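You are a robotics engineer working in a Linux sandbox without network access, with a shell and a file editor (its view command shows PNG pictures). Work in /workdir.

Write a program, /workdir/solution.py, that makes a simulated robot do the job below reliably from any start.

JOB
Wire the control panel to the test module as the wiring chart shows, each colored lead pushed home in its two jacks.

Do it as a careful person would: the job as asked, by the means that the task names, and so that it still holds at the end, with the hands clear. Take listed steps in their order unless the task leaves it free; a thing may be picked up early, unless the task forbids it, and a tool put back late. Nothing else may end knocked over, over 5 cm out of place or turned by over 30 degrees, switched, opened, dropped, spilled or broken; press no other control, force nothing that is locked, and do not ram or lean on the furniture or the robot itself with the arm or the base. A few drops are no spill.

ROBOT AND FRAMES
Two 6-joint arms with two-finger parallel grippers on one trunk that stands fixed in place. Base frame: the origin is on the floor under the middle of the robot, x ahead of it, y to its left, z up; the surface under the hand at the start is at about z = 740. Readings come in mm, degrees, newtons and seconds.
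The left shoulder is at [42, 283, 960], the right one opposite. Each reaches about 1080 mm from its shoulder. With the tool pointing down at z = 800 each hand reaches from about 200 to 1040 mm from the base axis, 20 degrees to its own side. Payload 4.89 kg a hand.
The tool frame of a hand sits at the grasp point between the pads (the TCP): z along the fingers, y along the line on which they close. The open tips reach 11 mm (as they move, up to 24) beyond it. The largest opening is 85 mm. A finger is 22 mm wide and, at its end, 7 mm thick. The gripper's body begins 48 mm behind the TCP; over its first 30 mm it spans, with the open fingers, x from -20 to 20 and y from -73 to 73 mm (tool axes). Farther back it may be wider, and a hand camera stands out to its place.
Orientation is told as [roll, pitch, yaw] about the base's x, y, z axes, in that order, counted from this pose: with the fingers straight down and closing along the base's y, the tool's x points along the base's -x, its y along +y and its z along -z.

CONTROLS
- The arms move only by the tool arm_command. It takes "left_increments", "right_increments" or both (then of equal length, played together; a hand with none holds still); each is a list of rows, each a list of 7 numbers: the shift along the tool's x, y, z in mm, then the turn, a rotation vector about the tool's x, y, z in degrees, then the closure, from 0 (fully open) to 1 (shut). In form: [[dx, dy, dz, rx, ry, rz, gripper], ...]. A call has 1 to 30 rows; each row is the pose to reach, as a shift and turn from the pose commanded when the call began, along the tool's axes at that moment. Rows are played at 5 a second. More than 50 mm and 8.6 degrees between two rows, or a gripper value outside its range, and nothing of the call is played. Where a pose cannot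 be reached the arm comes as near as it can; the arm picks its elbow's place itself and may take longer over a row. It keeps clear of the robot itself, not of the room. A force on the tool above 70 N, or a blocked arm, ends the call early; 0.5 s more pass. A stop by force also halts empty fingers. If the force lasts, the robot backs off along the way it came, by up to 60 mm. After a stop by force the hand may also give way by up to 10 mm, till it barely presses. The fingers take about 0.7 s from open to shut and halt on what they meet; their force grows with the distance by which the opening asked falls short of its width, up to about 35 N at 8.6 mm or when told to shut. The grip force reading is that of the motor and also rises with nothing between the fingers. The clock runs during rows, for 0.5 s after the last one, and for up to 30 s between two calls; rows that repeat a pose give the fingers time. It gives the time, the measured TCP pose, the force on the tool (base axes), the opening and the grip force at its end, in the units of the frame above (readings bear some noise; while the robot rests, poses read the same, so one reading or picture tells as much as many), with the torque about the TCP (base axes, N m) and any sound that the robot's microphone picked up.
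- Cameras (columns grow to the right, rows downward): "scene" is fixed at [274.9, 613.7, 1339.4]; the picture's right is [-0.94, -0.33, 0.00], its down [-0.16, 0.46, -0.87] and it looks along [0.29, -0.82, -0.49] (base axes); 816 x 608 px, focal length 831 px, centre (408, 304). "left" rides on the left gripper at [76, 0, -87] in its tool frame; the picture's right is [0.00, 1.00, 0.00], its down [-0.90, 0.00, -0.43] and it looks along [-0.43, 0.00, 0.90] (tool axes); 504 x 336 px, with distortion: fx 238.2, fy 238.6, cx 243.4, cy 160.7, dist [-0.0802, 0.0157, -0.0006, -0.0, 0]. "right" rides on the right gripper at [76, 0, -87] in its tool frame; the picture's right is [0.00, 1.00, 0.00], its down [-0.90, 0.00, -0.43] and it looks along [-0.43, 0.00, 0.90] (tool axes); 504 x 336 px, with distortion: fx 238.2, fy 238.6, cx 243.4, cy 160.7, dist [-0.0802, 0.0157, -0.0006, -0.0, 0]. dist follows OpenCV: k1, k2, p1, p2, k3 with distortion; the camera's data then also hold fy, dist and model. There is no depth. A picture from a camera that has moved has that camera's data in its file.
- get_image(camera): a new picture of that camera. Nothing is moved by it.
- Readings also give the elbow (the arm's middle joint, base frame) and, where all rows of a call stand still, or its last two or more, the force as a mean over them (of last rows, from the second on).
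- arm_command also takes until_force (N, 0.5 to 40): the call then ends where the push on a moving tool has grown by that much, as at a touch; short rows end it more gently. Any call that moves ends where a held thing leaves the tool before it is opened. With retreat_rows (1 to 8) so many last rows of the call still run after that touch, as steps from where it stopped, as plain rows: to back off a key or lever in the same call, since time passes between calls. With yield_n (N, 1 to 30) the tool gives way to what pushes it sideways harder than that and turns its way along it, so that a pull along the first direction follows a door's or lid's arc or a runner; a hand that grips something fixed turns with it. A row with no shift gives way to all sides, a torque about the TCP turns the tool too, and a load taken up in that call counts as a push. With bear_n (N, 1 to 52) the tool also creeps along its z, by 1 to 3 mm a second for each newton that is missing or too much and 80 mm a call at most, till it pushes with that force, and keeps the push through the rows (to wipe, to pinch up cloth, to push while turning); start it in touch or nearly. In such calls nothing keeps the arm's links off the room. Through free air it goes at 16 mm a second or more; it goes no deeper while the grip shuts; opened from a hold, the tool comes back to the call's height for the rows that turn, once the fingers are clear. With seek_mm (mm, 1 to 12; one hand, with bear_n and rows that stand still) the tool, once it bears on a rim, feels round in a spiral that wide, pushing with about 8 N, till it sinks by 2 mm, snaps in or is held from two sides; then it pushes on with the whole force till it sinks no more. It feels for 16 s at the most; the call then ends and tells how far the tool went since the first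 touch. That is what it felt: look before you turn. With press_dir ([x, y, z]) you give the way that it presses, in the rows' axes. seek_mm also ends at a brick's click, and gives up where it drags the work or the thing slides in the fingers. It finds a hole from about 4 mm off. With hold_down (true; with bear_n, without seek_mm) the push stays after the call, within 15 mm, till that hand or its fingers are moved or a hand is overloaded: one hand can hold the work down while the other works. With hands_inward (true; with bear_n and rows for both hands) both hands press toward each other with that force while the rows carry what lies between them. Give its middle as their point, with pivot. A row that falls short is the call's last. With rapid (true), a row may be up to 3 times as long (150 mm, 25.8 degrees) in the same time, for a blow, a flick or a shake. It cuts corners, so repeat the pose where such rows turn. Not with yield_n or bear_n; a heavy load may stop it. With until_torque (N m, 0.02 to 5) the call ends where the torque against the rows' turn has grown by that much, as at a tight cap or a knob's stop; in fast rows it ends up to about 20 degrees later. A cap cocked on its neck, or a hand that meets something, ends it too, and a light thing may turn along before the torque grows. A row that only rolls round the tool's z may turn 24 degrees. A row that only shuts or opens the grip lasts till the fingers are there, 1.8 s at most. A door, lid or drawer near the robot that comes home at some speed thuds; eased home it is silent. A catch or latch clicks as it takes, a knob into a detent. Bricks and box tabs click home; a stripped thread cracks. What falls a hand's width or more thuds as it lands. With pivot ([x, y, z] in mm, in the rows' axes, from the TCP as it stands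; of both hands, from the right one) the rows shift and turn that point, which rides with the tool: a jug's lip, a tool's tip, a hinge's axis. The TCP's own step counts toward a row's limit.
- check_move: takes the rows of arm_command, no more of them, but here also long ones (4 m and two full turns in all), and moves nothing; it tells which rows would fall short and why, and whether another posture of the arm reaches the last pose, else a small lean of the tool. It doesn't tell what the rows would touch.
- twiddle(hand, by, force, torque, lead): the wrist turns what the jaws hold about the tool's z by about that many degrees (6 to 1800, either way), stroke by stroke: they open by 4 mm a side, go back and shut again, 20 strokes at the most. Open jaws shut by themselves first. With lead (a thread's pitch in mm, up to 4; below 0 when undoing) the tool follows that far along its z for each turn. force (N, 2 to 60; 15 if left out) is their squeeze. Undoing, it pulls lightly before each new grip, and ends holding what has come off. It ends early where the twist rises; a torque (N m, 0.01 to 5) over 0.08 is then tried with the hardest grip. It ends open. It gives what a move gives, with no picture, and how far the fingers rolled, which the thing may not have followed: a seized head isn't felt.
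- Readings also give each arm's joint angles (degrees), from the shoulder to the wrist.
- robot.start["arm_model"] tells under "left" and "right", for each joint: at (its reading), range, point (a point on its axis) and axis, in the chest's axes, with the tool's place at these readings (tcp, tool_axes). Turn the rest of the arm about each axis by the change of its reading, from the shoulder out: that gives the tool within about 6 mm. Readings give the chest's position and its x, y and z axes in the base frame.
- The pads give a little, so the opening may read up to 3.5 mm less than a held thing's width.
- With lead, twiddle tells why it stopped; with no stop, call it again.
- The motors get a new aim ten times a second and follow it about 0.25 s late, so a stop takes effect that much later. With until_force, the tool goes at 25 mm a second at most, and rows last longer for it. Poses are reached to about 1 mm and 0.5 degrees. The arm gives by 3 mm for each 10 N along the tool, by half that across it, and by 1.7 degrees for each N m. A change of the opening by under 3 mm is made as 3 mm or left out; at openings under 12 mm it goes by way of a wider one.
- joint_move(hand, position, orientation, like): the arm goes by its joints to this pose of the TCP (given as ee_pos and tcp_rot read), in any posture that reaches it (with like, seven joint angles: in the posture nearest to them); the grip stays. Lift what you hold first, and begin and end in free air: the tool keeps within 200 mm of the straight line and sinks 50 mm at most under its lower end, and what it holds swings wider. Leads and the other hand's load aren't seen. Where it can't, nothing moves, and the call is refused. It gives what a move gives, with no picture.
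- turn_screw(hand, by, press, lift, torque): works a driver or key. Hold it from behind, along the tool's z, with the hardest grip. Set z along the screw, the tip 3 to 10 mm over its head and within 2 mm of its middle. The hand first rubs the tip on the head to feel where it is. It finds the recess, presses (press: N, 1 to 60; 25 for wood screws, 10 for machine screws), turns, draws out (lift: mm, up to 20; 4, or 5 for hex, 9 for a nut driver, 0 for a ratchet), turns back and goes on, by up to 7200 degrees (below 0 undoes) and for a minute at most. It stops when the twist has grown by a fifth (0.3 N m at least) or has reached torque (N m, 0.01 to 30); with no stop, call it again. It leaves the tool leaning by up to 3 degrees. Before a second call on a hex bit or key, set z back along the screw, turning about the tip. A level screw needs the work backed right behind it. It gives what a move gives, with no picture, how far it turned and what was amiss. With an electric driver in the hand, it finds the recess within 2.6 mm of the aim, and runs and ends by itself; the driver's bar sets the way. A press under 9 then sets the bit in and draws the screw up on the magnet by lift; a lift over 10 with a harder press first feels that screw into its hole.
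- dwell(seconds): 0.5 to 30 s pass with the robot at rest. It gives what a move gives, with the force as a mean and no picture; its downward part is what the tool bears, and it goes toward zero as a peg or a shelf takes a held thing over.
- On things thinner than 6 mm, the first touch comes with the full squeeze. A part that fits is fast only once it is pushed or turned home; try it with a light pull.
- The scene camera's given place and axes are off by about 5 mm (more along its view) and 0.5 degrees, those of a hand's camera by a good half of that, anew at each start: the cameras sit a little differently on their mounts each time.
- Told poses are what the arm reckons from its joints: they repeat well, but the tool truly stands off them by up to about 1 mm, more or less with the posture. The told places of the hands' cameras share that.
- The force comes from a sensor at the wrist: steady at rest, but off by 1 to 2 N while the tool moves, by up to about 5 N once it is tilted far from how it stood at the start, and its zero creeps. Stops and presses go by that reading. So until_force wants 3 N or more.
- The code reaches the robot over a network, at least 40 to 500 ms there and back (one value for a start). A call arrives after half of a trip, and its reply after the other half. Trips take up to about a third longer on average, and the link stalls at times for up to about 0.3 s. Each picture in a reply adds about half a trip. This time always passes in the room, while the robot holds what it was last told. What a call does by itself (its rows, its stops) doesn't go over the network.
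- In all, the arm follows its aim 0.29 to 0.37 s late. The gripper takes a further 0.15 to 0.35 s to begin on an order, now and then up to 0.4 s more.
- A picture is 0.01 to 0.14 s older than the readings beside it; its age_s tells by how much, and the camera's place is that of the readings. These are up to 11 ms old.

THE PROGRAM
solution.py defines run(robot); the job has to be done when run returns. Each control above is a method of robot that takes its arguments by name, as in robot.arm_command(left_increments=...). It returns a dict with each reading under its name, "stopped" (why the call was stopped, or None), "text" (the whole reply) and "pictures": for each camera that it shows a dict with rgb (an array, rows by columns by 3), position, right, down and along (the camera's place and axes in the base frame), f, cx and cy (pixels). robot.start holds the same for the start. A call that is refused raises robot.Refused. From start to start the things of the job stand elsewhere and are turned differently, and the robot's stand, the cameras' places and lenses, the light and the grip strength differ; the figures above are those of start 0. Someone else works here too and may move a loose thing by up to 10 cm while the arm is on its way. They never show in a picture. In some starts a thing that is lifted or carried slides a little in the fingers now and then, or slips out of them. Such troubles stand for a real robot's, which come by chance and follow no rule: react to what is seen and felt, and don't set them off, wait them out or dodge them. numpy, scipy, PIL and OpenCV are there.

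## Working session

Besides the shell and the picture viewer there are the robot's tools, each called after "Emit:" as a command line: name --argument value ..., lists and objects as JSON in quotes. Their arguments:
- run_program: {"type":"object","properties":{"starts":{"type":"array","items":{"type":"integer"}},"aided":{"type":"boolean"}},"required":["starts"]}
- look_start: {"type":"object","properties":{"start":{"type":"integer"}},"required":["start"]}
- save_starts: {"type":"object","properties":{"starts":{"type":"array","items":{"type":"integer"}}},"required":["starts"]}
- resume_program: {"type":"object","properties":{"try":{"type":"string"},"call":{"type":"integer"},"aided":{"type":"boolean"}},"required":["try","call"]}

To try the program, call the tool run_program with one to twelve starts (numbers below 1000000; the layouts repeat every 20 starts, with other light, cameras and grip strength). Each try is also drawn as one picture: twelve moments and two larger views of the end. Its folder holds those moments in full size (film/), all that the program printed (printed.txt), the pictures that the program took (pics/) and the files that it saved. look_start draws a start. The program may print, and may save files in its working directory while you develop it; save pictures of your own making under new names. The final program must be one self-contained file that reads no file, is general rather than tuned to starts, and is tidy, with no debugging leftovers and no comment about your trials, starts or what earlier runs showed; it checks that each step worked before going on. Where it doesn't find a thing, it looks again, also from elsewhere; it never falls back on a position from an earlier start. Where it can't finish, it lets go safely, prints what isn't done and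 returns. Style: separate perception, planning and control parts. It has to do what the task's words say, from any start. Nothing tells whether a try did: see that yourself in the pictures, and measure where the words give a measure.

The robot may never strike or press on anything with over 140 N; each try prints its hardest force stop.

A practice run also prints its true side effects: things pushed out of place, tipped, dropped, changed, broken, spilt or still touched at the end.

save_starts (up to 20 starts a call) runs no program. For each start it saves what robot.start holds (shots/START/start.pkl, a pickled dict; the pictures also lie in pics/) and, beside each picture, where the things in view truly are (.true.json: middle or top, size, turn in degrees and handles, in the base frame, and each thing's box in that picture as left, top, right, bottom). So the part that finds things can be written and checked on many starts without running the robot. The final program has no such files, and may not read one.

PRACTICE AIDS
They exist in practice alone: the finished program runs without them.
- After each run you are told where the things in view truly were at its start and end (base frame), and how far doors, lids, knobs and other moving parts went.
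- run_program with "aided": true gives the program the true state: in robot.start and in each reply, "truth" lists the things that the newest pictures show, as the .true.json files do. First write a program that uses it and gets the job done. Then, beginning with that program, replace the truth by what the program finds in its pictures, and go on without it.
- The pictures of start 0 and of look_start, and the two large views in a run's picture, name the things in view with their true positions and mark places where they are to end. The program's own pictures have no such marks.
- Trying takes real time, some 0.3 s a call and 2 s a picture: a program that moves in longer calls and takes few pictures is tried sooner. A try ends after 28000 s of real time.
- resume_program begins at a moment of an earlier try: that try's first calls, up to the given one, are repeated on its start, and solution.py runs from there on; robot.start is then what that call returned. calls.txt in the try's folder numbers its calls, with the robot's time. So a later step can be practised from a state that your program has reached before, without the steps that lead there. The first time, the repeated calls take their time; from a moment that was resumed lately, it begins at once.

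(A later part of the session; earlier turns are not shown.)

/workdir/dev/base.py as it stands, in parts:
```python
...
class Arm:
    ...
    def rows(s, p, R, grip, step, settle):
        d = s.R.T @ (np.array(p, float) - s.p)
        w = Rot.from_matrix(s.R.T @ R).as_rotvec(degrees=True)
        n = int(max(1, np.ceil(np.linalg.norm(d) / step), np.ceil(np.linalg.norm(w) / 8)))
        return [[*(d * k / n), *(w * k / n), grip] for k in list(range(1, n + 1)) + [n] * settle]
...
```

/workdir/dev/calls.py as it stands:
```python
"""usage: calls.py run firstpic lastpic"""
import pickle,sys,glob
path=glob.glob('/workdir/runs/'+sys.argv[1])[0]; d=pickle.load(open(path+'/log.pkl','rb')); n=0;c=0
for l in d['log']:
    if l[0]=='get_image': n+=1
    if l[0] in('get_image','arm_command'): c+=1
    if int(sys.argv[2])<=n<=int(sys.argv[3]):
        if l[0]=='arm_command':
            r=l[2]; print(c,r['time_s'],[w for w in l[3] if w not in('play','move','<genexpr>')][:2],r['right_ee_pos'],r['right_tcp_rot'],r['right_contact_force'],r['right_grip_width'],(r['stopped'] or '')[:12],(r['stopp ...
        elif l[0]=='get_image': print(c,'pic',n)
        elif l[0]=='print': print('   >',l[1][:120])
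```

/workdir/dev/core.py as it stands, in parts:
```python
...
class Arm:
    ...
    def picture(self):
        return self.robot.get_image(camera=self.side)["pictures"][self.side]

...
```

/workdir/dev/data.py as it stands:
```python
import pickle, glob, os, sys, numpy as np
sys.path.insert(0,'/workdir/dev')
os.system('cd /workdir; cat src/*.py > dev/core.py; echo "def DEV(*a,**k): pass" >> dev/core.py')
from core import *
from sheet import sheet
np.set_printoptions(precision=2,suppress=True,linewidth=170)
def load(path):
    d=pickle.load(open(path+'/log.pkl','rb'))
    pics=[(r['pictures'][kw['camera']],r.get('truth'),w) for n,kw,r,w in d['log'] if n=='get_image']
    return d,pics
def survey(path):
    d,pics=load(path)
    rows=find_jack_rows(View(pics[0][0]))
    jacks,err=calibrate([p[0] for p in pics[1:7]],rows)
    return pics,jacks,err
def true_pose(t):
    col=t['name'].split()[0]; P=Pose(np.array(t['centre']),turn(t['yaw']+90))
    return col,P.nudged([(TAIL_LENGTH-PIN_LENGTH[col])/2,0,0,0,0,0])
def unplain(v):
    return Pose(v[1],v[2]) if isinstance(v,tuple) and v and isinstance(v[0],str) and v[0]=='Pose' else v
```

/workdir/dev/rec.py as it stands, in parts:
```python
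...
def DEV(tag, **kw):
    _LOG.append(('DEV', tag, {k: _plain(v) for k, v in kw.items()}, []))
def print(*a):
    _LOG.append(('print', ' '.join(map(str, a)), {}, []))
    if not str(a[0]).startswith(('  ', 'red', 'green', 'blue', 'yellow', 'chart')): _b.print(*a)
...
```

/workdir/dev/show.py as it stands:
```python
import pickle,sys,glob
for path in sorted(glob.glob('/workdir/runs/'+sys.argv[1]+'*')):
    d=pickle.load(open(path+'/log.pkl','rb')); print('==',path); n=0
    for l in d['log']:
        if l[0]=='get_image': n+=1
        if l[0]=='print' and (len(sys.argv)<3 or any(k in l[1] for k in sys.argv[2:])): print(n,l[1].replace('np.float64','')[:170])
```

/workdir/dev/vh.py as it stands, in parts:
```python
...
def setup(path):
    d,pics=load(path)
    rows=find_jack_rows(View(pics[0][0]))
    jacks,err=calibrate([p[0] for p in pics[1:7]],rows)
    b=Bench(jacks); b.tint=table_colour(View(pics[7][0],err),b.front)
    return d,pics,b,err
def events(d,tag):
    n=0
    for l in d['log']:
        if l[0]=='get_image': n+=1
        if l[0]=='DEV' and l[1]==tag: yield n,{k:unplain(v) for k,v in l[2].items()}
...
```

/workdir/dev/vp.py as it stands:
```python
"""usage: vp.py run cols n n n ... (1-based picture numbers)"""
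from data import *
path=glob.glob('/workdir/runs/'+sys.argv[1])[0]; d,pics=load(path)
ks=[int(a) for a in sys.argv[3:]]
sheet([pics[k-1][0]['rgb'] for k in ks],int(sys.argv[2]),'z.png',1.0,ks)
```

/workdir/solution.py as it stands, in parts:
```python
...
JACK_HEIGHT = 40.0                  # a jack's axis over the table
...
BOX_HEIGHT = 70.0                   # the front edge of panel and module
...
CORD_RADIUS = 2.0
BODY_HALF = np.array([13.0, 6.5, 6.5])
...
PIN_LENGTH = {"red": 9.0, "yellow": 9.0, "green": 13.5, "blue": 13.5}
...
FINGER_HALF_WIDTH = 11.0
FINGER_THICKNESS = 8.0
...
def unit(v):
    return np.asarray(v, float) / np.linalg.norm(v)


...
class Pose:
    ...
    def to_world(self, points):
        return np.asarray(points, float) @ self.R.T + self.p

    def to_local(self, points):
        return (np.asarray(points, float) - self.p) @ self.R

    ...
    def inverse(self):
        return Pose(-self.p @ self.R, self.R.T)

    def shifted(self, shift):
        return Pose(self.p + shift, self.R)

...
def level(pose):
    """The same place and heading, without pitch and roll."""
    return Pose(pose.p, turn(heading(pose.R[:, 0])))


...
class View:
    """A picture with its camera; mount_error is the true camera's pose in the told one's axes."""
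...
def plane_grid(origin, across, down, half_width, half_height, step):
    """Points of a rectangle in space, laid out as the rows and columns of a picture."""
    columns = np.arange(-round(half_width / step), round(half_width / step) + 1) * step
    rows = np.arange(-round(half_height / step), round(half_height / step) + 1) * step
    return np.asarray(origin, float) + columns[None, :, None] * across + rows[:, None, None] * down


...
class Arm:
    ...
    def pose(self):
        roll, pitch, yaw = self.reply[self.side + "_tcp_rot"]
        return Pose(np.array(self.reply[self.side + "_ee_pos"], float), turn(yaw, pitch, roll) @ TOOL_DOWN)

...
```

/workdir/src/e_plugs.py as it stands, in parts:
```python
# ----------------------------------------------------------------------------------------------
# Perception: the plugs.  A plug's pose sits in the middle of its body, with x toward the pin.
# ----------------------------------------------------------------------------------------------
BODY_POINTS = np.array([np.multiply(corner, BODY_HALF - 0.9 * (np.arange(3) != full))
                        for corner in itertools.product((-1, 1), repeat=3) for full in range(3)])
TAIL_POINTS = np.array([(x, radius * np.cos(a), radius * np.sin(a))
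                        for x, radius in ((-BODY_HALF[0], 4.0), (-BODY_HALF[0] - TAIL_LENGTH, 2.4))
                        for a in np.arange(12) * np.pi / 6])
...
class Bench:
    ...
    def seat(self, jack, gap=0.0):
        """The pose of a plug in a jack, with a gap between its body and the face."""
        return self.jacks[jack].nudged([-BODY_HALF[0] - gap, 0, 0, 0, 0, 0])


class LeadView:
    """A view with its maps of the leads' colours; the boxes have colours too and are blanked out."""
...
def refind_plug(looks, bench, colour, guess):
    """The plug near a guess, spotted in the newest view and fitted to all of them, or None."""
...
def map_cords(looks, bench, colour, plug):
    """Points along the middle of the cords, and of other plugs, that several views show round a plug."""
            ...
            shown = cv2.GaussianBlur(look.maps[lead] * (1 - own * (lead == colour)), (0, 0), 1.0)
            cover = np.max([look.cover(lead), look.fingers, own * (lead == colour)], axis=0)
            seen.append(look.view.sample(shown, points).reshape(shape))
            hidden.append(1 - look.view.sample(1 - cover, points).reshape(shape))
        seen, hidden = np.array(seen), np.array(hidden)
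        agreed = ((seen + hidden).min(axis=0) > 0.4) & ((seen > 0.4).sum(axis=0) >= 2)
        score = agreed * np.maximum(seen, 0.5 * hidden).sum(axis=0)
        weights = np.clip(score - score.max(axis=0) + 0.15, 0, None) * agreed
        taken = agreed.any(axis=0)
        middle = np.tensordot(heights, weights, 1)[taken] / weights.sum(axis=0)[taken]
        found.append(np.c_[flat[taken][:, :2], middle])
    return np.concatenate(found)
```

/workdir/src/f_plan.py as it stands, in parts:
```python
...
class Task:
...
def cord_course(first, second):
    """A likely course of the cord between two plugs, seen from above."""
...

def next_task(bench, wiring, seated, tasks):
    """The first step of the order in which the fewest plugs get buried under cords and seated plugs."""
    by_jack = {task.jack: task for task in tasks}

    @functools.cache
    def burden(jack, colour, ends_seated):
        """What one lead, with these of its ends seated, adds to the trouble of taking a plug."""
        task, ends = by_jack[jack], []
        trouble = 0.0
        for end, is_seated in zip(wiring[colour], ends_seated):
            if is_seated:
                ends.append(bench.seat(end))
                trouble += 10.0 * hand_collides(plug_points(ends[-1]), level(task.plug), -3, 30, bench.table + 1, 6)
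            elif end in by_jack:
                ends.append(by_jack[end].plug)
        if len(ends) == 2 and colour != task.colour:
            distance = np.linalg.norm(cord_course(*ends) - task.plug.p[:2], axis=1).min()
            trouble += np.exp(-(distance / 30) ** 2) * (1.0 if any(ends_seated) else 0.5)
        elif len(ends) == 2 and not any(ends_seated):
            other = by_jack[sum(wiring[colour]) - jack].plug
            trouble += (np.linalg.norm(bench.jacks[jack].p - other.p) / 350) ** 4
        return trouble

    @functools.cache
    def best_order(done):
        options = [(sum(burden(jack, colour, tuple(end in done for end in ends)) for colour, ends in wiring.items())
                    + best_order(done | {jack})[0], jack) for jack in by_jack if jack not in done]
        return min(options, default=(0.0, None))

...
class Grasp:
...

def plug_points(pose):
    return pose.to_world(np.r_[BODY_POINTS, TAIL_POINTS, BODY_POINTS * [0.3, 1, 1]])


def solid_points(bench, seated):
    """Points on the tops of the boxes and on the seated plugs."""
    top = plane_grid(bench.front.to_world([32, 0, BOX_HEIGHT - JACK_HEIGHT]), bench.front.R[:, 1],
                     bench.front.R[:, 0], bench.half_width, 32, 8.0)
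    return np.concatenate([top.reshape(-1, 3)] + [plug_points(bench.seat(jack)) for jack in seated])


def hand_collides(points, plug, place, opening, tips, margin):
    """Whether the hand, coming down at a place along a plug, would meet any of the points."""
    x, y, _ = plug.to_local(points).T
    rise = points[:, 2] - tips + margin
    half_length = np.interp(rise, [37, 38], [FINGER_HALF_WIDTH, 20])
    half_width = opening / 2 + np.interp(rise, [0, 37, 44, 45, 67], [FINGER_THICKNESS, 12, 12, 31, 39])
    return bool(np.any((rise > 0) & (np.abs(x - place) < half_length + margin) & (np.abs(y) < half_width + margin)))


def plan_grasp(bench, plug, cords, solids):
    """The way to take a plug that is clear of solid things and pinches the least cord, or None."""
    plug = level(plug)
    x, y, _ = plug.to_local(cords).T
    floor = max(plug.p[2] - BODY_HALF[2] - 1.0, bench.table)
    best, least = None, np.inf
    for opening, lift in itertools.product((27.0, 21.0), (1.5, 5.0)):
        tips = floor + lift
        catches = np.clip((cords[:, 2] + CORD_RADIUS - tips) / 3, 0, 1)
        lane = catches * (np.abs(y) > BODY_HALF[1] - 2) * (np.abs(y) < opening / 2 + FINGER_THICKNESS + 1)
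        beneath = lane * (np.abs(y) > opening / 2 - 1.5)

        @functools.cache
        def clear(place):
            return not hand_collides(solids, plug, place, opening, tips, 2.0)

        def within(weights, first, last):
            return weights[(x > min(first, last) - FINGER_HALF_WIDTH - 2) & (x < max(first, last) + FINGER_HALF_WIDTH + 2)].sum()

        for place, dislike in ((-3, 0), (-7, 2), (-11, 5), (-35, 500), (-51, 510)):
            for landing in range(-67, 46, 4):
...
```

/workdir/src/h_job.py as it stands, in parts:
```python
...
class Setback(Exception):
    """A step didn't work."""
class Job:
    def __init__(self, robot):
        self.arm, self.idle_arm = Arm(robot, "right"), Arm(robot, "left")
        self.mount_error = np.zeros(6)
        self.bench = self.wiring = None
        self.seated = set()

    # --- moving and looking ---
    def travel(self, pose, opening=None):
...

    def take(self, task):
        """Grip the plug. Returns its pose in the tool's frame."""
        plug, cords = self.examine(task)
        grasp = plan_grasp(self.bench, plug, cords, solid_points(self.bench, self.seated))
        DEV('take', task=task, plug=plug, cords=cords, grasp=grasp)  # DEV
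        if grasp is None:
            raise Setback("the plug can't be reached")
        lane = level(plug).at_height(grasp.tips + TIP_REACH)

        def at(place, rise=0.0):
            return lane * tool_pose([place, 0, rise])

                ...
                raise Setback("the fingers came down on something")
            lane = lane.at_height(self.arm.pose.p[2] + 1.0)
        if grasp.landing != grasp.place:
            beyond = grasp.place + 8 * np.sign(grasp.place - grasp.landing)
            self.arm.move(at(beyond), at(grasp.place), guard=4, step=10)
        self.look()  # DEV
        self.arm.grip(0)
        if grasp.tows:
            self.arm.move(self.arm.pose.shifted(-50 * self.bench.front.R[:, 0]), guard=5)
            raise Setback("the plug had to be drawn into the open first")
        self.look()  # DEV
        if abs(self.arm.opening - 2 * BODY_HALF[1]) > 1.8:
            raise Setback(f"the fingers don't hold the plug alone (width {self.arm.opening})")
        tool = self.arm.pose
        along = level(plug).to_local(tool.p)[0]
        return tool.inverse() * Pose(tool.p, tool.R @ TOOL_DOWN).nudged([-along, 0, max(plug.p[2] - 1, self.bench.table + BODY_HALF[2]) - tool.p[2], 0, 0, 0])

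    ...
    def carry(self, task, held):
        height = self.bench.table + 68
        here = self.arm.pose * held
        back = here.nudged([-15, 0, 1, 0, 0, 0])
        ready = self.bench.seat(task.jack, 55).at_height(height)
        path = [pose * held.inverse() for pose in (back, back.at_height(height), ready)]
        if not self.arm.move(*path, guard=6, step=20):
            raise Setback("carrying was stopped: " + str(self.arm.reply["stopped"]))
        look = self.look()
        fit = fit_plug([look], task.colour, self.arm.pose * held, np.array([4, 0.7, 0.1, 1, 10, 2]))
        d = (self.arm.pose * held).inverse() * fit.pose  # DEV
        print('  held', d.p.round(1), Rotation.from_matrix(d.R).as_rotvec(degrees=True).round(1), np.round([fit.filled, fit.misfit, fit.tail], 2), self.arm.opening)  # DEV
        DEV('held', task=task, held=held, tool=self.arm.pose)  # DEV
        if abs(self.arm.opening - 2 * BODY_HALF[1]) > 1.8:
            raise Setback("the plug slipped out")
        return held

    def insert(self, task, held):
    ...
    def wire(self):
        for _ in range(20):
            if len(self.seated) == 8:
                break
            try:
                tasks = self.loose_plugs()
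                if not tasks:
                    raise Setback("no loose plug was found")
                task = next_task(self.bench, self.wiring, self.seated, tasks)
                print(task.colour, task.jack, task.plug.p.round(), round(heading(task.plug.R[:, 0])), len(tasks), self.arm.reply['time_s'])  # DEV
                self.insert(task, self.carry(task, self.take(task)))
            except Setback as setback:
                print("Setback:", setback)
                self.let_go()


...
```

View /workdir/dev/z.png

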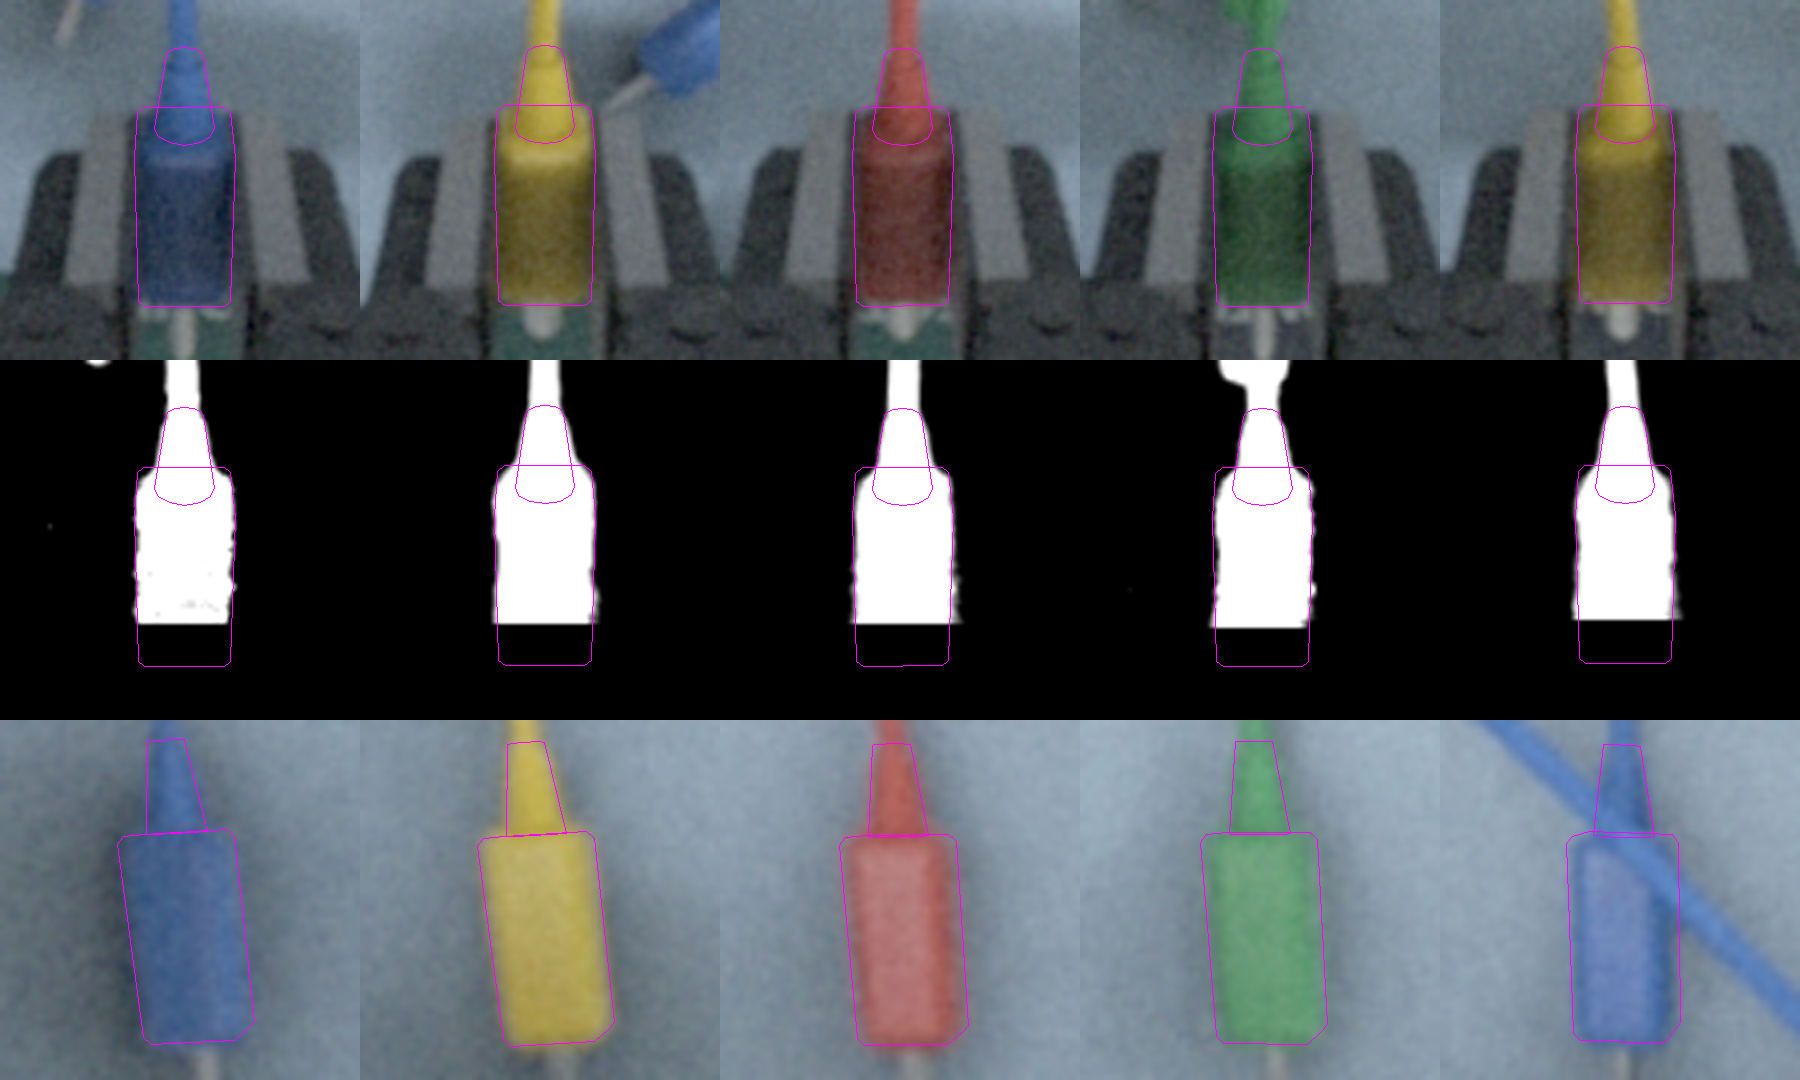

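```bash
cd /workdir && python - <<'EOF'
p='src/e_plugs.py'; s=open(p).read()
s=s.replace("BODY_HALF - 0.9 * (np.arange(3) != full)","BODY_HALF - 1.8 * (np.arange(3) != full)")
s=s.replace('''        taken = agreed.any(axis=0)
        middle = np.tensordot(heights, weights, 1)[taken] / weights.sum(axis=0)[taken]
        found.append(np.c_[flat[taken][:, :2], middle])
''','''        best = score.max(axis=0)
        taken = (best > 0) & (best > ndimage.maximum_filter(best, 5) - 0.3)
        middle = np.tensordot(heights, weights, 1)[taken] / weights.sum(axis=0)[taken]
        found.append(np.c_[flat[taken][:, :2], middle])
''')
open(p,'w').write(s)

p='src/f_plan.py'; s=open(p).read()
old=s[s.index('        if len(ends) == 2 and colour != task.colour:'):s.index('        return trouble')]
new='''        if len(ends) < 2:
            return trouble
        course = cord_course(*ends)
        if colour == task.colour:
            course = course[20:] if jack == wiring[colour][0] else course[:-20]
            if not any(ends_seated):
                other = by_jack[sum(wiring[colour]) - jack].plug
                trouble += (np.linalg.norm(bench.jacks[jack].p - other.p) / 350) ** 4
        distance = np.linalg.norm(course - task.plug.p[:2], axis=1).min()
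        trouble += np.exp(-(distance / 30) ** 2) * (1.0 if any(ends_seated) else 0.5)
'''
s=s.replace(old,new)
s=s.replace('''def next_task(bench, wiring, seated, tasks):
    """The first step of the order in which the fewest plugs get buried under cords and seated plugs."""''','''def next_task(bench, wiring, seated, tasks, failures):
    """The first step of the order in which the fewest plugs get buried under cords and seated plugs.

    A plug that has failed again and again waits for the others.
    """''')
old=s[s.index('    @functools.cache\n    def best_order'):s.index('# ------',s.index('def best_order'))]
new='''    def cost(done, jack):
        now = sum(burden(jack, colour, tuple(end in done for end in ends)) for colour, ends in wiring.items())
        return now + least_cost(done | {jack})

    @functools.cache
    def least_cost(done):
        return min((cost(done, jack) for jack in by_jack if jack not in done), default=0.0)

    return min(tasks, key=lambda task: (failures[task.jack] // 3, cost(frozenset(seated), task.jack)))


'''
s=s.replace(old,new)
old=s[s.index('def plug_points'):]
new='''def plug_points(pose):
    pin = [[x, 0, 2] for x in np.linspace(BODY_HALF[0], BODY_HALF[0] + max(PIN_LENGTH.values()), 5)]
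    return pose.to_world(np.r_[BODY_POINTS, BODY_POINTS * [0.3, 1, 1], TAIL_POINTS, pin])


def solid_points(bench, seated, loose):
    """Points on the tops of the boxes, on the seated plugs and on the loose ones."""
    top = plane_grid(bench.front.to_world([32, 0, BOX_HEIGHT - JACK_HEIGHT]), bench.front.R[:, 1],
                     bench.front.R[:, 0], bench.half_width, 32, 8.0)
    plugs = [bench.seat(jack) for jack in seated] + loose
    return np.concatenate([top.reshape(-1, 3)] + [plug_points(plug) for plug in plugs])


def hand_collides(points, plug, place, opening, tips, margin):
    """Whether the hand, coming down at a place along a plug, would meet any of the points."""
    x, y, _ = plug.to_local(points).T
    rise = points[:, 2] - tips + margin
    half_length = np.interp(rise, [37, 38], [FINGER_HALF_WIDTH, 20])
    half_width = opening / 2 + np.interp(rise, [0, 37, 44, 45, 67], [FINGER_THICKNESS, 12, 12, 31, 39])
    return bool(np.any((rise > 0) & (np.abs(x - place) < half_length + margin) & (np.abs(y) < half_width + margin)))


def plan_grasp(bench, plug, cords, solids, rather_tow):
    """The way to take a plug that is clear of solid things and catches the least cord, or None."""
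    plug = level(plug)
    x, y, _ = plug.to_local(cords).T
    floor = max(plug.p[2] - BODY_HALF[2] - 1.0, bench.table)
    overhead = np.clip((cords[:, 2] - floor - 10) / 4, 0, 1)
    places = {-3: 0.0, -7: 2.0, -11: 5.0}
    if tow_distance(bench, plug) > 25:
        places.update({place: -30.0 if rather_tow else 25.0 for place in range(-67, -34, 4)})
    best, least = None, np.inf
    for opening, lift in itertools.product((27.0, 21.0), (1.5, 5.0)):
        tips = floor + lift
        beside = np.clip((cords[:, 2] + CORD_RADIUS - tips) / 3, 0, 1)
        caught = np.where(np.abs(y) > np.where(x > -24, BODY_HALF[1] - 2, opening / 2 - 2), beside, overhead)
        caught *= np.abs(y) < opening / 2 + FINGER_THICKNESS + 1
        stations = np.arange(-67, 46, 4)
        clear = np.array([not hand_collides(solids, plug, at, opening, tips, 2.0) for at in stations])

        def cord_between(first, last):
            return caught[(x > first - FINGER_HALF_WIDTH - 2) & (x < last + FINGER_HALF_WIDTH + 2)].sum()

        for (place, dislike), landing in itertools.product(places.items(), stations.tolist()):
            first, last = sorted((place, landing))
            grasp = Grasp(landing, place, opening, tips)
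            if not clear[(stations >= first) & (stations <= last)].all() or (grasp.tows and (lift > 2 or last > first)):
                continue
            cost = dislike + (opening < 25) + 2 * (lift > 2) + 2 * cord_between(landing, landing)
            if last > first:
                cost += 5 + 0.1 * (last - first) + 0.1 * cord_between(first, last)
            if cost < least:
                best, least = grasp, cost
    print('  grasp', best and (best.landing, best.place, best.opening, round(best.tips - bench.table, 1)), round(least, 1), len(cords))  # DEV
    return best


def tow_distance(bench, plug):
    """How far a plug may be drawn away from the boxes."""
    return min(60.0, 200.0 + bench.front.to_local(plug.p)[0])


'''
s=s.replace(old,new)
open(p,'w').write(s)

p='src/h_job.py'; s=open(p).read()
s=s.replace("        self.seated = set()\n","        self.seated = set()\n        self.failures = [0] * 8\n")
s=s.replace("def take(self, task):","def take(self, task, others):")
s=s.replace("solid_points(self.bench, self.seated))","solid_points(self.bench, self.seated, others),\n                           rather_tow=self.failures[task.jack] % 3 == 2)")
s=s.replace("self.arm.pose.shifted(-50 * self.bench.front.R[:, 0]), guard=5)","self.arm.pose.shifted(-tow_distance(self.bench, plug) * unit(self.bench.front.R[:, 0] + lane.R[:, 0])), guard=5)")
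s=s.replace("self.bench.seat(task.jack, 55)","self.bench.seat(task.jack, 72)")
s=s.replace("next_task(self.bench, self.wiring, self.seated, tasks)","next_task(self.bench, self.wiring, self.seated, tasks, self.failures)")
s=s.replace("                self.insert(task, self.carry(task, self.take(task)))","                self.failures[task.jack] += 1\n                held = self.take(task, [other.plug for other in tasks if other is not task])\n                self.failures[task.jack] -= 0\n                self.insert(task, self.carry(task, held))")
s=s.replace("self.failures[task.jack] % 3 == 2)","self.failures[task.jack] % 3 == 0)")
s=s.replace("                self.failures[task.jack] -= 0\n","")
s=s.replace('raise Setback("carrying was stopped: " + str(self.arm.reply["stopped"]))','raise Setback("carrying was stopped: " + str(self.arm.reply["stopped"])[29:70])')
open(p,'w').write(s)
EOF
cat > dev/t4.py <<'EOF'
from vh import *
from vt import cordplot
d,pics,b,err=setup('/workdir/runs/006_start1')
for n,e in list(events(d,'take'))[:8]:
    looks=[LeadView(View(pics[k][0],err),b) for k in (n-3,n-2,n-1)]
    c=e['task']['colour']
    plug=refind_plug(looks,b,c,e['plug']); cords=map_cords(looks,b,c,plug)
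    T=min((true_pose(t)[1] for t in pics[n-1][1] if t['name']==c+' plug'),key=lambda t:np.linalg.norm(t.p-plug.p)); dd=T.inverse()*plug
    print(n,dd.p,Rotation.from_matrix(dd.R).as_rotvec(degrees=True))
    plan_grasp(b,plug,cords,solid_points(b,[],[]),False)
EOF
cd dev && python t4.py; cd ..; cat src/*.py dev/rec.py > solution.py
```

```text
13 [-1.51  0.03  1.43] [ 5.81 -0.18  0.39]
  grasp (-3, -3, 27.0, np.float64(1.5)) 0.0 58
20 [-1.01  0.73  0.54] [5.54 0.41 0.03]
  grasp (-3, -3, 27.0, np.float64(1.5)) 0.0 122
27 [-0.78  0.68  0.55] [ 1.53  0.42 -0.15]
  grasp (-3, -3, 27.0, np.float64(1.5)) 0.0 59
34 [-0.98  0.27  0.76] [3.59 0.51 0.06]
  grasp (-3, -3, 27.0, np.float64(1.5)) 0.0 53
41 [-1.76  0.5   1.22] [-1.67  0.19  0.97]
  grasp (-51, -3, 21.0, np.float64(1.5)) 15.2 375
47 [-0.54  0.3   0.35] [ 6.58 -0.34  0.82]
  grasp (-3, -3, 27.0, np.float64(1.5)) 0.0 63
54 [-1.04  0.32 -0.07] [5.91 2.43 0.46]
  grasp (-27, -7, 27.0, np.float64(1.5)) 13.4 322
58 [-0.88  0.13 -0.53] [6.27 2.43 0.51]
  grasp (-27, -7, 27.0, np.float64(1.5)) 13.5 323
```

Emit:
run_program --starts '[1,2,6,10,11,17]' --aided true

```text
start 1: the program crashed; ended at 333 s after 131 calls; force stops 0; side effects: wr yellow lead p is still touched; picture: runs/007_start1/film.png
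truly, at the start (base frame, mm): green lead middle [448.0, 160.0, 743.0]; green plug middle [560.0, 193.0, 746.0], turned -87.0 degrees; green plug middle [563.0, 136.0, 746.0], turned -89.0 degrees; red lead middle [417.0, 80.0, 743.0]; red plug middle [533.0, 91.0, 746.0], turned -97.0 degrees; red plug middle [520.0, 36.0, 746.0], turned -104.0 degrees; yellow lead middle [442.0, -61.0, 743.0]; yellow plug middle [551.0, -23.0, 746.0], turned -85.0 degrees; yellow plug middle [556.0, -81.0, 746.0], turned -85.0 degrees; blue lead middle [454.0, -224.0, 743.0]; blue plug middle [557.0, -168.0, 746.0], turned -76.0 degrees; blue plug middle [571.0, -224.0, 746.0], turned -76.0 degrees; stone abutment middle [650.0, 385.0, 770.0], turned -90.0 degrees; track signal middle [585.0, 420.0, 781.0], turned 180.0 degrees; short stone pier middle [740.0, 375.0, 774.0], turned -90.0 degrees; girder span middle [647.0, 480.0, 750.0], turned -90.0 degrees
truly, at the end (base frame, mm): green lead middle [448.0, 160.0, 743.0]; green plug middle [560.0, 193.0, 746.0], turned -87.0 degrees; green plug middle [563.0, 136.0, 746.0], turned -89.0 degrees; red lead middle [496.0, -50.0, 752.0]; red plug middle [538.0, 87.0, 746.0], turned -42.0 degrees; red plug middle [631.0, -99.0, 780.0], turned -90.0 degrees; yellow lead middle [551.0, -51.0, 757.0]; yellow plug middle [627.0, 89.0, 766.0], turned -90.0 degrees; yellow plug middle [631.0, -195.0, 780.0], turned -92.0 degrees; blue lead middle [532.0, -56.0, 756.0]; blue plug middle [633.0, 41.0, 780.0], turned -90.0 degrees; blue plug middle [633.0, -147.0, 780.0], turned -90.0 degrees; wiring chart middle [873.0, 11.0, 885.0], turned -90.0 degrees; stone abutment middle [650.0, 385.0, 770.0], turned -90.0 degrees; short stone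 pier middle [740.0, 375.0, 774.0], turned -90.0 degrees; track signal middle [585.0, 420.0, 781.0], turned 180.0 degrees
cpu 28.8
Traceback (most recent call last):
  File "solution.py", line 1010, in run
    _inner_run(_Rec(robot))
    ~~~~~~~~~~^^^^^^^^^^^^^
  File "solution.py", line 976, in run
    job.wire()
    ~~~~~~~~^^
  File "solution.py", line 966, in wire
    self.insert(task, self.carry(task, held))
    ~~~~~~~~~~~^^^^^^^^^^^^^^^^^^^^^^^^^^^^^^
  File "solution.py", line 931, in insert
    print('  push', round(touch, 1), d.p.round(1), Rotation.from_matrix(d.R).as_rotvec(degrees=True).round(1), 'snap' in text, self.arm.reply['right_contact_force'], self.arm.reply['stopped'][22:70])  # DEV
                                                                                                                                                                      ~~~~~~~~~~~~~~~~~~~~~~~~~^^^^^^^
TypeError: 'NoneType' object is not subscriptable

start 2: the program ran to its end; ended at 742 s after 330 calls; force stops 0; side effects: none; picture: runs/007_start2/film.png
truly, at the start (base frame, mm): green lead middle [461.0, 189.0, 743.0]; green plug middle [574.0, 223.0, 746.0], turned -87.0 degrees; green plug middle [576.0, 165.0, 746.0], turned -87.0 degrees; red lead middle [515.0, 41.0, 744.0]; red plug middle [612.0, 109.0, 746.0], turned -68.0 degrees; red plug middle [627.0, 53.0, 746.0], turned -68.0 degrees; yellow lead middle [497.0, -28.0, 743.0]; yellow plug middle [601.0, 4.0, 746.0], turned -90.0 degrees; yellow plug middle [616.0, -44.0, 746.0], turned -88.0 degrees; blue lead middle [527.0, -99.0, 743.0]; blue plug middle [643.0, -83.0, 746.0], turned -96.0 degrees; blue plug middle [637.0, -141.0, 746.0], turned -96.0 degrees; new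 decoder middle [610.0, -305.0, 755.0], turned -90.0 degrees; antistatic pad middle [610.0, -305.0, 746.0], turned -90.0 degrees; stone abutment middle [700.0, 435.0, 770.0], turned -90.0 degrees; track signal middle [635.0, 470.0, 781.0], turned 180.0 degrees
truly, at the end (base frame, mm): green lead middle [584.0, 102.0, 759.0]; green plug middle [683.0, 187.0, 780.0], turned -90.0 degrees; green plug middle [683.0, -1.0, 780.0], turned -91.0 degrees; red lead middle [601.0, 102.0, 773.0]; red plug middle [681.0, 235.0, 780.0], turned -90.0 degrees; red plug middle [679.0, -48.0, 780.0], turned -93.0 degrees; yellow lead middle [603.0, -2.0, 765.0]; yellow plug middle [675.0, 138.0, 782.0], turned -88.0 degrees; yellow plug middle [681.0, -145.0, 780.0], turned -91.0 degrees; blue lead middle [584.0, 7.0, 756.0]; blue plug middle [683.0, 91.0, 780.0], turned -90.0 degrees; blue plug middle [683.0, -97.0, 780.0], turned -91.0 degrees; track signal middle [635.0, 470.0, 781.0], turned 180.0 degrees; wiring chart middle [927.0, 34.0, 885.0], turned -90.0 degrees; bridge track middle [635.0, 605.0, 745.0], turned -90.0 degrees; new decoder middle [610.0, -305.0, 755.0], turned -90.0 degrees
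Setback: the plug had to be drawn into the open first
Setback: the fingers don't hold the plug alone (width 5.5)
Setback: the plug had to be drawn into the open first
Setback: the fingers don't hold the plug alone (width 3.3)
Setback: carrying was stopped: ): the force on the tool changed by as mu
seated 8
cpu 82.6

start 6: the program ran to its end; ended at 609 s after 299 calls; force stops 0; side effects: none; picture: runs/007_start6/film.png
truly, at the start (base frame, mm): green lead middle [483.0, 188.0, 743.0]; green plug middle [581.0, 254.0, 746.0], turned -70.0 degrees; green plug middle [600.0, 199.0, 746.0], turned -70.0 degrees; red lead middle [538.0, 79.0, 744.0]; red plug middle [642.0, 119.0, 746.0], turned -83.0 degrees; red plug middle [649.0, 61.0, 746.0], turned -83.0 degrees; yellow lead middle [456.0, 87.0, 743.0]; yellow plug middle [568.0, 111.0, 746.0], turned -92.0 degrees; yellow plug middle [566.0, 53.0, 746.0], turned -92.0 degrees; blue lead middle [418.0, -117.0, 742.0]; blue plug middle [534.0, -102.0, 746.0], turned -97.0 degrees; blue plug middle [527.0, -159.0, 746.0], turned -97.0 degrees; new decoder middle [610.0, -305.0, 755.0], turned -90.0 degrees; antistatic pad middle [610.0, -305.0, 746.0], turned -90.0 degrees; scrap tray middle [505.0, -305.0, 751.0], turned -90.0 degrees; locomotive shell middle [630.0, -470.0, 819.0], turned -90.0 degrees
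truly, at the end (base frame, mm): green lead middle [581.0, 93.0, 759.0]; green plug middle [684.0, 187.0, 780.0], turned -90.0 degrees; green plug middle [683.0, -1.0, 780.0], turned -90.0 degrees; red lead middle [529.0, -94.0, 754.0]; red plug middle [477.0, 9.0, 746.0], turned -15.0 degrees; red plug middle [681.0, -49.0, 780.0], turned -90.0 degrees; yellow lead middle [523.0, -108.0, 751.0]; yellow plug middle [504.0, 22.0, 746.0], turned -36.0 degrees; yellow plug middle [681.0, -145.0, 780.0], turned -90.0 degrees; blue lead middle [593.0, -34.0, 762.0]; blue plug middle [684.0, 91.0, 780.0], turned -90.0 degrees; blue plug middle [683.0, -97.0, 780.0], turned -90.0 degrees; track signal middle [635.0, 470.0, 781.0], turned 180.0 degrees; wiring chart middle [928.0, -5.0, 885.0], turned -89.0 degrees; bridge track middle [635.0, 605.0, 745.0], turned -90.0 degrees; new decoder middle [610.0, -305.0, 755.0], turned -90.0 degrees
Setback: the plug had to be drawn into the open first
Setback: the plug had to be drawn into the open first
Setback: the plug can't be reached
Setback: the plug can't be reached
Setback: the plug can't be reached
Setback: the plug can't be reached
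Setback: the plug can't be reached
Setback: the plug can't be reached
Setback: the plug can't be reached
Setback: the plug can't be reached
Setback: the plug can't be reached
Setback: the plug can't be reached
Setback: the plug can't be reached
Setback: the plug can't be reached
seated 6
cpu 103.7

start 10: the program ran to its end; ended at 1159 s after 489 calls; force stops 0; side effects: none; picture: runs/007_start10/film.png
truly, at the start (base frame, mm): green lead middle [472.0, 58.0, 743.0]; green plug middle [577.0, 110.0, 746.0], turned -78.0 degrees; green plug middle [589.0, 53.0, 746.0], turned -78.0 degrees; red lead middle [534.0, -16.0, 743.0]; red plug middle [649.0, -7.0, 746.0], turned -100.0 degrees; red plug middle [639.0, -64.0, 746.0], turned -100.0 degrees; yellow lead middle [539.0, -187.0, 743.0]; yellow plug middle [651.0, -168.0, 746.0], turned -91.0 degrees; yellow plug middle [650.0, -226.0, 746.0], turned -91.0 degrees; blue lead middle [416.0, -226.0, 742.0]; blue plug middle [533.0, -229.0, 746.0], turned -106.0 degrees; blue plug middle [518.0, -285.0, 746.0], turned -106.0 degrees; new decoder middle [610.0, -455.0, 755.0], turned -90.0 degrees; antistatic pad middle [610.0, -455.0, 746.0], turned -90.0 degrees; track signal middle [635.0, 320.0, 781.0], turned 180.0 degrees; stone abutment middle [700.0, 285.0, 770.0], turned -90.0 degrees
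truly, at the end (base frame, mm): green lead middle [568.0, -30.0, 753.0]; green plug middle [683.0, 37.0, 780.0], turned -90.0 degrees; green plug middle [634.0, -159.0, 749.0], turned -112.0 degrees; red lead middle [603.0, -59.0, 758.0]; red plug middle [681.0, 84.0, 780.0], turned -89.0 degrees; red plug middle [679.0, -199.0, 779.0], turned -92.0 degrees; yellow lead middle [581.0, -181.0, 753.0]; yellow plug middle [681.0, -103.0, 746.0], turned -105.0 degrees; yellow plug middle [678.0, -295.0, 780.0], turned -91.0 degrees; blue lead middle [581.0, -160.0, 762.0]; blue plug middle [683.0, -59.0, 780.0], turned -90.0 degrees; blue plug middle [683.0, -247.0, 780.0], turned -90.0 degrees; wiring chart middle [928.0, -99.0, 885.0], turned -89.0 degrees; bridge track middle [635.0, 455.0, 745.0], turned -90.0 degrees; new decoder middle [610.0, -455.0, 755.0], turned -90.0 degrees; track signal middle [635.0, 320.0, 781.0], turned 180.0 degrees
Setback: the plug didn't go home
Setback: the plug didn't go home
Setback: the plug had to be drawn into the open first
Setback: the fingers don't hold the plug alone (width 3.6)
Setback: the plug didn't go home
Setback: the plug had to be drawn into the open first
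Setback: the plug didn't go home
Setback: the plug didn't go home
Setback: the plug didn't go home
Setback: the plug didn't go home
Setback: the plug didn't go home
Setback: the plug didn't go home
Setback: the plug didn't go home
seated 7
cpu 85.9

start 11: the program crashed; ended at 525 s after 220 calls; force stops 0; side effects: wr blue lead p is still touched; picture: runs/007_start11/film.png
truly, at the start (base frame, mm): green lead middle [431.0, 184.0, 744.0]; green plug middle [530.0, 253.0, 746.0], turned -70.0 degrees; green plug middle [544.0, 197.0, 746.0], turned -71.0 degrees; red lead middle [411.0, 107.0, 744.0]; red plug middle [519.0, 133.0, 746.0], turned -90.0 degrees; red plug middle [525.0, 78.0, 746.0], turned -92.0 degrees; yellow lead middle [470.0, 43.0, 743.0]; yellow plug middle [589.0, 48.0, 746.0], turned -112.0 degrees; yellow plug middle [567.0, -6.0, 746.0], turned -112.0 degrees; blue lead middle [421.0, -89.0, 743.0]; blue plug middle [538.0, -100.0, 746.0], turned -110.0 degrees; blue plug middle [518.0, -155.0, 746.0], turned -110.0 degrees; new decoder middle [560.0, -305.0, 755.0], turned -90.0 degrees; stone abutment middle [650.0, 435.0, 770.0], turned -90.0 degrees; antistatic pad middle [560.0, -305.0, 746.0], turned -90.0 degrees; track signal middle [585.0, 470.0, 781.0], turned 180.0 degrees
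truly, at the end (base frame, mm): green lead middle [546.0, 119.0, 770.0]; green plug middle [634.0, 187.0, 780.0], turned -90.0 degrees; green plug middle [633.0, -1.0, 780.0], turned -91.0 degrees; red lead middle [548.0, 115.0, 757.0]; red plug middle [631.0, 234.0, 780.0], turned -87.0 degrees; red plug middle [636.0, 46.0, 746.0], turned -85.0 degrees; yellow lead middle [559.0, 11.0, 766.0]; yellow plug middle [631.0, 139.0, 780.0], turned -90.0 degrees; yellow plug middle [631.0, -145.0, 780.0], turned -91.0 degrees; blue lead middle [527.0, -3.0, 769.0]; blue plug middle [622.0, 91.0, 780.0], turned -90.0 degrees; blue plug middle [633.0, -97.0, 780.0], turned -90.0 degrees; wiring chart middle [863.0, 37.0, 885.0], turned -90.0 degrees; stone abutment middle [650.0, 435.0, 770.0], turned -90.0 degrees; short stone pier middle [740.0, 425.0, 774.0], turned -90.0 degrees; track signal middle [585.0, 470.0, 781.0], turned 180.0 degrees
Setback: the plug isn't where it was seen
Setback: the plug isn't where it was seen
Setback: the plug isn't where it was seen
Setback: the way to the jack is blocked: stopped in row 7 (right hand): the force on the tool changed by as much as was asked; the commanded pose now lies on the row's line, as far along as the tool got
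cpu 55.7
Traceback (most recent call last):
  File "solution.py", line 1010, in run
    _inner_run(_Rec(robot))
    ~~~~~~~~~~^^^^^^^^^^^^^
  File "solution.py", line 976, in run
    job.wire()
    ~~~~~~~~^^
  File "solution.py", line 966, in wire
    self.insert(task, self.carry(task, held))
    ~~~~~~~~~~~^^^^^^^^^^^^^^^^^^^^^^^^^^^^^^
  File "solution.py", line 931, in insert
    print('  push', round(touch, 1), d.p.round(1), Rotation.from_matrix(d.R).as_rotvec(degrees=True).round(1), 'snap' in text, self.arm.reply['right_contact_force'], self.arm.reply['stopped'][22:70])  # DEV
                                                                                                                                                                      ~~~~~~~~~~~~~~~~~~~~~~~~~^^^^^^^
TypeError: 'NoneType' object is not subscriptable

start 17: the program ran to its end; ended at 644 s after 277 calls; force stops 0; side effects: none; picture: runs/007_start17/film.png
truly, at the start (base frame, mm): green lead middle [448.0, 155.0, 743.0]; green plug middle [563.0, 177.0, 746.0], turned -93.0 degrees; green plug middle [559.0, 119.0, 746.0], turned -93.0 degrees; red lead middle [445.0, 65.0, 743.0]; red plug middle [559.0, 84.0, 746.0], turned -95.0 degrees; red plug middle [553.0, 26.0, 746.0], turned -95.0 degrees; yellow lead middle [467.0, -154.0, 743.0]; yellow plug middle [543.0, -68.0, 746.0], turned -56.0 degrees; yellow plug middle [576.0, -116.0, 746.0], turned -56.0 degrees; blue lead middle [418.0, -218.0, 744.0]; blue plug middle [533.0, -194.0, 747.0], turned -92.0 degrees; blue plug middle [531.0, -252.0, 746.0], turned -92.0 degrees; track signal middle [585.0, 420.0, 781.0], turned 180.0 degrees; stone abutment middle [650.0, 385.0, 770.0], turned -90.0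 degrees; short stone pier middle [740.0, 375.0, 774.0], turned -90.0 degrees; girder span middle [647.0, 480.0, 750.0], turned -90.0 degrees
truly, at the end (base frame, mm): green lead middle [541.0, 72.0, 761.0]; green plug middle [634.0, 137.0, 780.0], turned -90.0 degrees; green plug middle [633.0, -51.0, 780.0], turned -90.0 degrees; red lead middle [494.0, 121.0, 752.0]; red plug middle [631.0, 184.0, 780.0], turned -89.0 degrees; red plug middle [554.0, 26.0, 746.0], turned -101.0 degrees; yellow lead middle [552.0, -52.0, 761.0]; yellow plug middle [631.0, 89.0, 780.0], turned -90.0 degrees; yellow plug middle [631.0, -195.0, 780.0], turned -90.0 degrees; blue lead middle [564.0, -40.0, 770.0]; blue plug middle [633.0, 41.0, 780.0], turned -89.0 degrees; blue plug middle [633.0, -147.0, 780.0], turned -90.0 degrees; track signal middle [585.0, 420.0, 781.0], turned 180.0 degrees; bridge track middle [585.0, 555.0, 745.0], turned -90.0 degrees; wiring chart middle [877.0, -6.0, 885.0], turned -89.0 degrees; girder span middle [647.0, 480.0, 750.0], turned -90.0 degrees
Setback: the plug isn't where it was seen
Setback: the plug isn't where it was seen
Setback: the plug isn't where it was seen
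Setback: the plug isn't where it was seen
Setback: the plug isn't where it was seen
Setback: the plug isn't where it was seen
Setback: the plug isn't where it was seen
Setback: the plug isn't where it was seen
Setback: the plug isn't where it was seen
Setback: the plug isn't where it was seen
Setback: the plug isn't where it was seen
Setback: the plug isn't where it was seen
Setback: the plug isn't where it was seen
seated 7
cpu 86.0
```

```bash
cd /workdir
python dev/show.py 007 held push | awk '{ if ($0 ~ /held/) {h=$0} else print h " |" substr($0,1,75) }' | sed 's/  */ /g' | awk '{print}' | cut -c1-150 | grep -v -E "held \[ ?-?[01]\.[0-9]? +-?[01]\.[0-9]? +-?0\.[0-9]? ?\] \[ ?-?[0-2]\.[0-9]? +-?[0-7]\.[0-9]? .*push [0-9.]+ \[-?[01]\.[0-9]? +-?0\.[0-9]? +-?0\.[0-9]? ?\].*True"
```

```text
 |== /workdir/runs/007_start1
44 held [-3.8 0. -0. ] [-0.9 -1.9 1.2] [0.92 0.09 1. ] 13.3 |== /workdir/runs/007_start10
150 push 13.6 [-9.1 0.8 7. ] [ 0. 2.5 -0.8] False [-2.9, -0.1, 0.6] t hand): it sank and bears again, or is held fro |== /workdir/runs/007_start11
75 held [-3.5 0.4 -0. ] [ 1.1 23.7 -0.4] [0.82 0.19 1. ] 13.3 |== /workdir/runs/007_start17
69 push 14.1 [-2.6 -0.9 0.1] [1. 1. 0.9] True [-1.8, 0.3, -2.1] t hand): it sank and bears again, or is held fro |== /workdir/runs/007_start2
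115 push 1.2 [ 1.3 -0.1 1.9] [1.8 1.5 1.7] False [-1.5, 0.4, 0.8] t hand): it sank and bears again, or is held fro |== /workdir/runs/007_start6
```

```bash
cd /workdir && cat > dev/show.py <<'EOF'
"""one line per attempt. usage: show.py RUNGLOB [all]"""
import pickle,sys,glob,re
def num(s): return [float(v) for v in re.findall(r'-?\d+\.?\d*',s.replace('np.float64',''))]
for path in sorted(glob.glob('/workdir/runs/'+sys.argv[1]+'*')):
    d=pickle.load(open(path+'/log.pkl','rb')); print('==',path[14:]); n=0; rows=[]
    for l in d['log']:
        if l[0]=='get_image': n+=1
        if l[0]!='print': continue
        t=l[1]
        if t.startswith(('red','green','blue','yellow')):
            v=num(t); rows.append([False,f"{n} {t[0]}{int(v[0])} ({v[1]:.0f},{v[2]:.0f},{v[4]:.0f}°)"])
        elif not rows: continue
        elif t.startswith('  grasp'):
            v=num(t); rows[-1][1]+=' G'+(','.join(f'{a:g}' for a in v[:5]) if len(v)>4 else 'None'); rows[-1][0]|=len(v)<5 or v[4]>20
        elif t.startswith('  held'):
            v=num(t); odd=abs(v[0])>2.2 or abs(v[4])>9 or v[6]<0.88
            if odd: rows[-1][1]+=f' H{n}:x{v[0]:g} p{v[4]:g} f{v[6]:g} w{v[9]:g}'; rows[-1][0]=True
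        elif t.startswith('  push'):
            v=num(t); odd=abs(v[1]+0.8)>1.2 or abs(v[2])>1.5 or abs(v[3])>1.5 or 'True' not in t
            if odd: rows[-1][1]+=f" P{v[0]:g}>{v[1]:g},{v[2]:g},{v[3]:g} {'snap' if 'True' in t else 'silent'}"; rows[-1][0]=True
        elif t.startswith('  pull'): pass
        elif t.startswith('seated'): print('  ',t)
        else: rows[-1][1]+=' !'+t.replace('Setback: ','').replace('the ','').strip()[:60]; rows[-1][0]=True
    last=None
    for odd,t in rows:
        key=re.sub(r'[-\d.]+','',t)
        if (odd or len(sys.argv)>2) and key!=last: print('  ',t)
        last=key
EOF
python dev/show.py 007
```

```text
== 007_start1
   38 y2 (551,-23,7°) G9,-3,21,1.5,8.2 H44:x-3.8 p-1.9 f0.92 w13.3
== 007_start10
   seated 7
   41 g4 (585,52,12°) G-3,-3,27,1.5,0 P12.9>-4.6,0.8,-1.2 silent !plug didn't go home
   58 g4 (617,-150,-38°) G-3,-3,27,2.1,0 P13.7>-9.2,0.6,-2.6 silent !plug didn't go home
   65 g4 (618,-154,-25°) G-35,-35,21,1.7,-29 !plug had to be drawn into open first
   84 g4 (542,-212,-109°) G37,-3,21,2.8,23.4 !fingers don't hold plug alone (width 3.6)
   90 g4 (552,-186,-99°) G-3,-3,27,2.3,0 P13.3>-7,0.8,2.4 silent !plug didn't go home
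   97 g4 (636,-161,-25°) G-35,-35,27,3.9,-1.5 !plug had to be drawn into open first
   102 g4 (631,-157,-22°) G21,-3,27,3.9,10.4 H108:x3.2 p4.5 f0.93 w13.1 P16.4>-12.1,1,6.4 silent !plug didn't go home
== 007_start11
   18 r5 (594,-398,169°) !plug isn't where it was seen
   62 b3 (540,-96,-37°) G-19,-3,27,1.5,11.4 H68:x8.2 p-22.7 f0.87 w13.3 !way to jack is blocked: stopped in row 7 (right hand): force
   69 b3 (571,98,55°) G13,-3,27,7.6,9 H75:x-3.5 p23.7 f0.82 w13.3
== 007_start17
   seated 7
   46 r5 (596,-448,169°) !plug isn't where it was seen
   55 b6 (528,-251,-2°) G-3,-3,27,1.5,0 H61:x-0.7 p-11.3 f0.89 w12.9
   63 b3 (552,-197,-85°) G-3,-3,27,1.5,0 H69:x1.7 p-11.2 f0.89 w13.3 P14.1>-2.6,-0.9,0.1 snap
   71 r5 (596,-448,169°) !plug isn't where it was seen
== 007_start2
   seated 8
   17 y2 (599,29,-30°) G-55,-55,27,1.5,25 !plug had to be drawn into open first
   59 y2 (551,43,-55°) G-35,-7,27,1.5,13.2 !fingers don't hold plug alone (width 5.5)
   76 y2 (599,-7,-65°) G-67,-67,21,1.6,37.6 !descent stopped [ 1.15783072 -0.54308495  2.64741997] !plug had to be drawn into open first
   90 r5 (539,40,-54°) G-3,-3,21,5,61.6
   97 y2 (575,24,-50°) G-51,-3,21,1.5,54.6 !fingers don't hold plug alone (width 3.3)
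   103 y2 (597,-1,-50°) G-3,-3,21,1.6,51 !carrying was stopped: ): force on tool changed by as mu
   109 y2 (596,114,25°) G9,-3,21,2.1,7.7 H115:x-7.2 p12.9 f0.94 w13.3 P1.2>1.3,-0.1,1.9 silent
== 007_start6
   seated 6
   17 y2 (591,53,44°) G-47,-47,27,1.5,49.7 !plug had to be drawn into open first
   22 y2 (543,24,34°) G-47,-47,27,1.5,51 !descent stopped [-0.02698493 -0.64127179  1.34928203] !plug had to be drawn into open first
   27 y2 (501,9,28°) GNone !plug can't be reached
   52 r0 (478,19,90°) GNone !plug can't be reached
   71 b3 (534,-97,-19°) G-3,-3,27,1.5,0 H77:x-1.1 p-10 f0.94 w12.9
   78 y2 (503,21,52°) GNone !plug can't be reached
   90 r0 (477,9,75°) GNone !plug can't be reached
   102 y2 (503,21,52°) GNone !plug can't be reached
```

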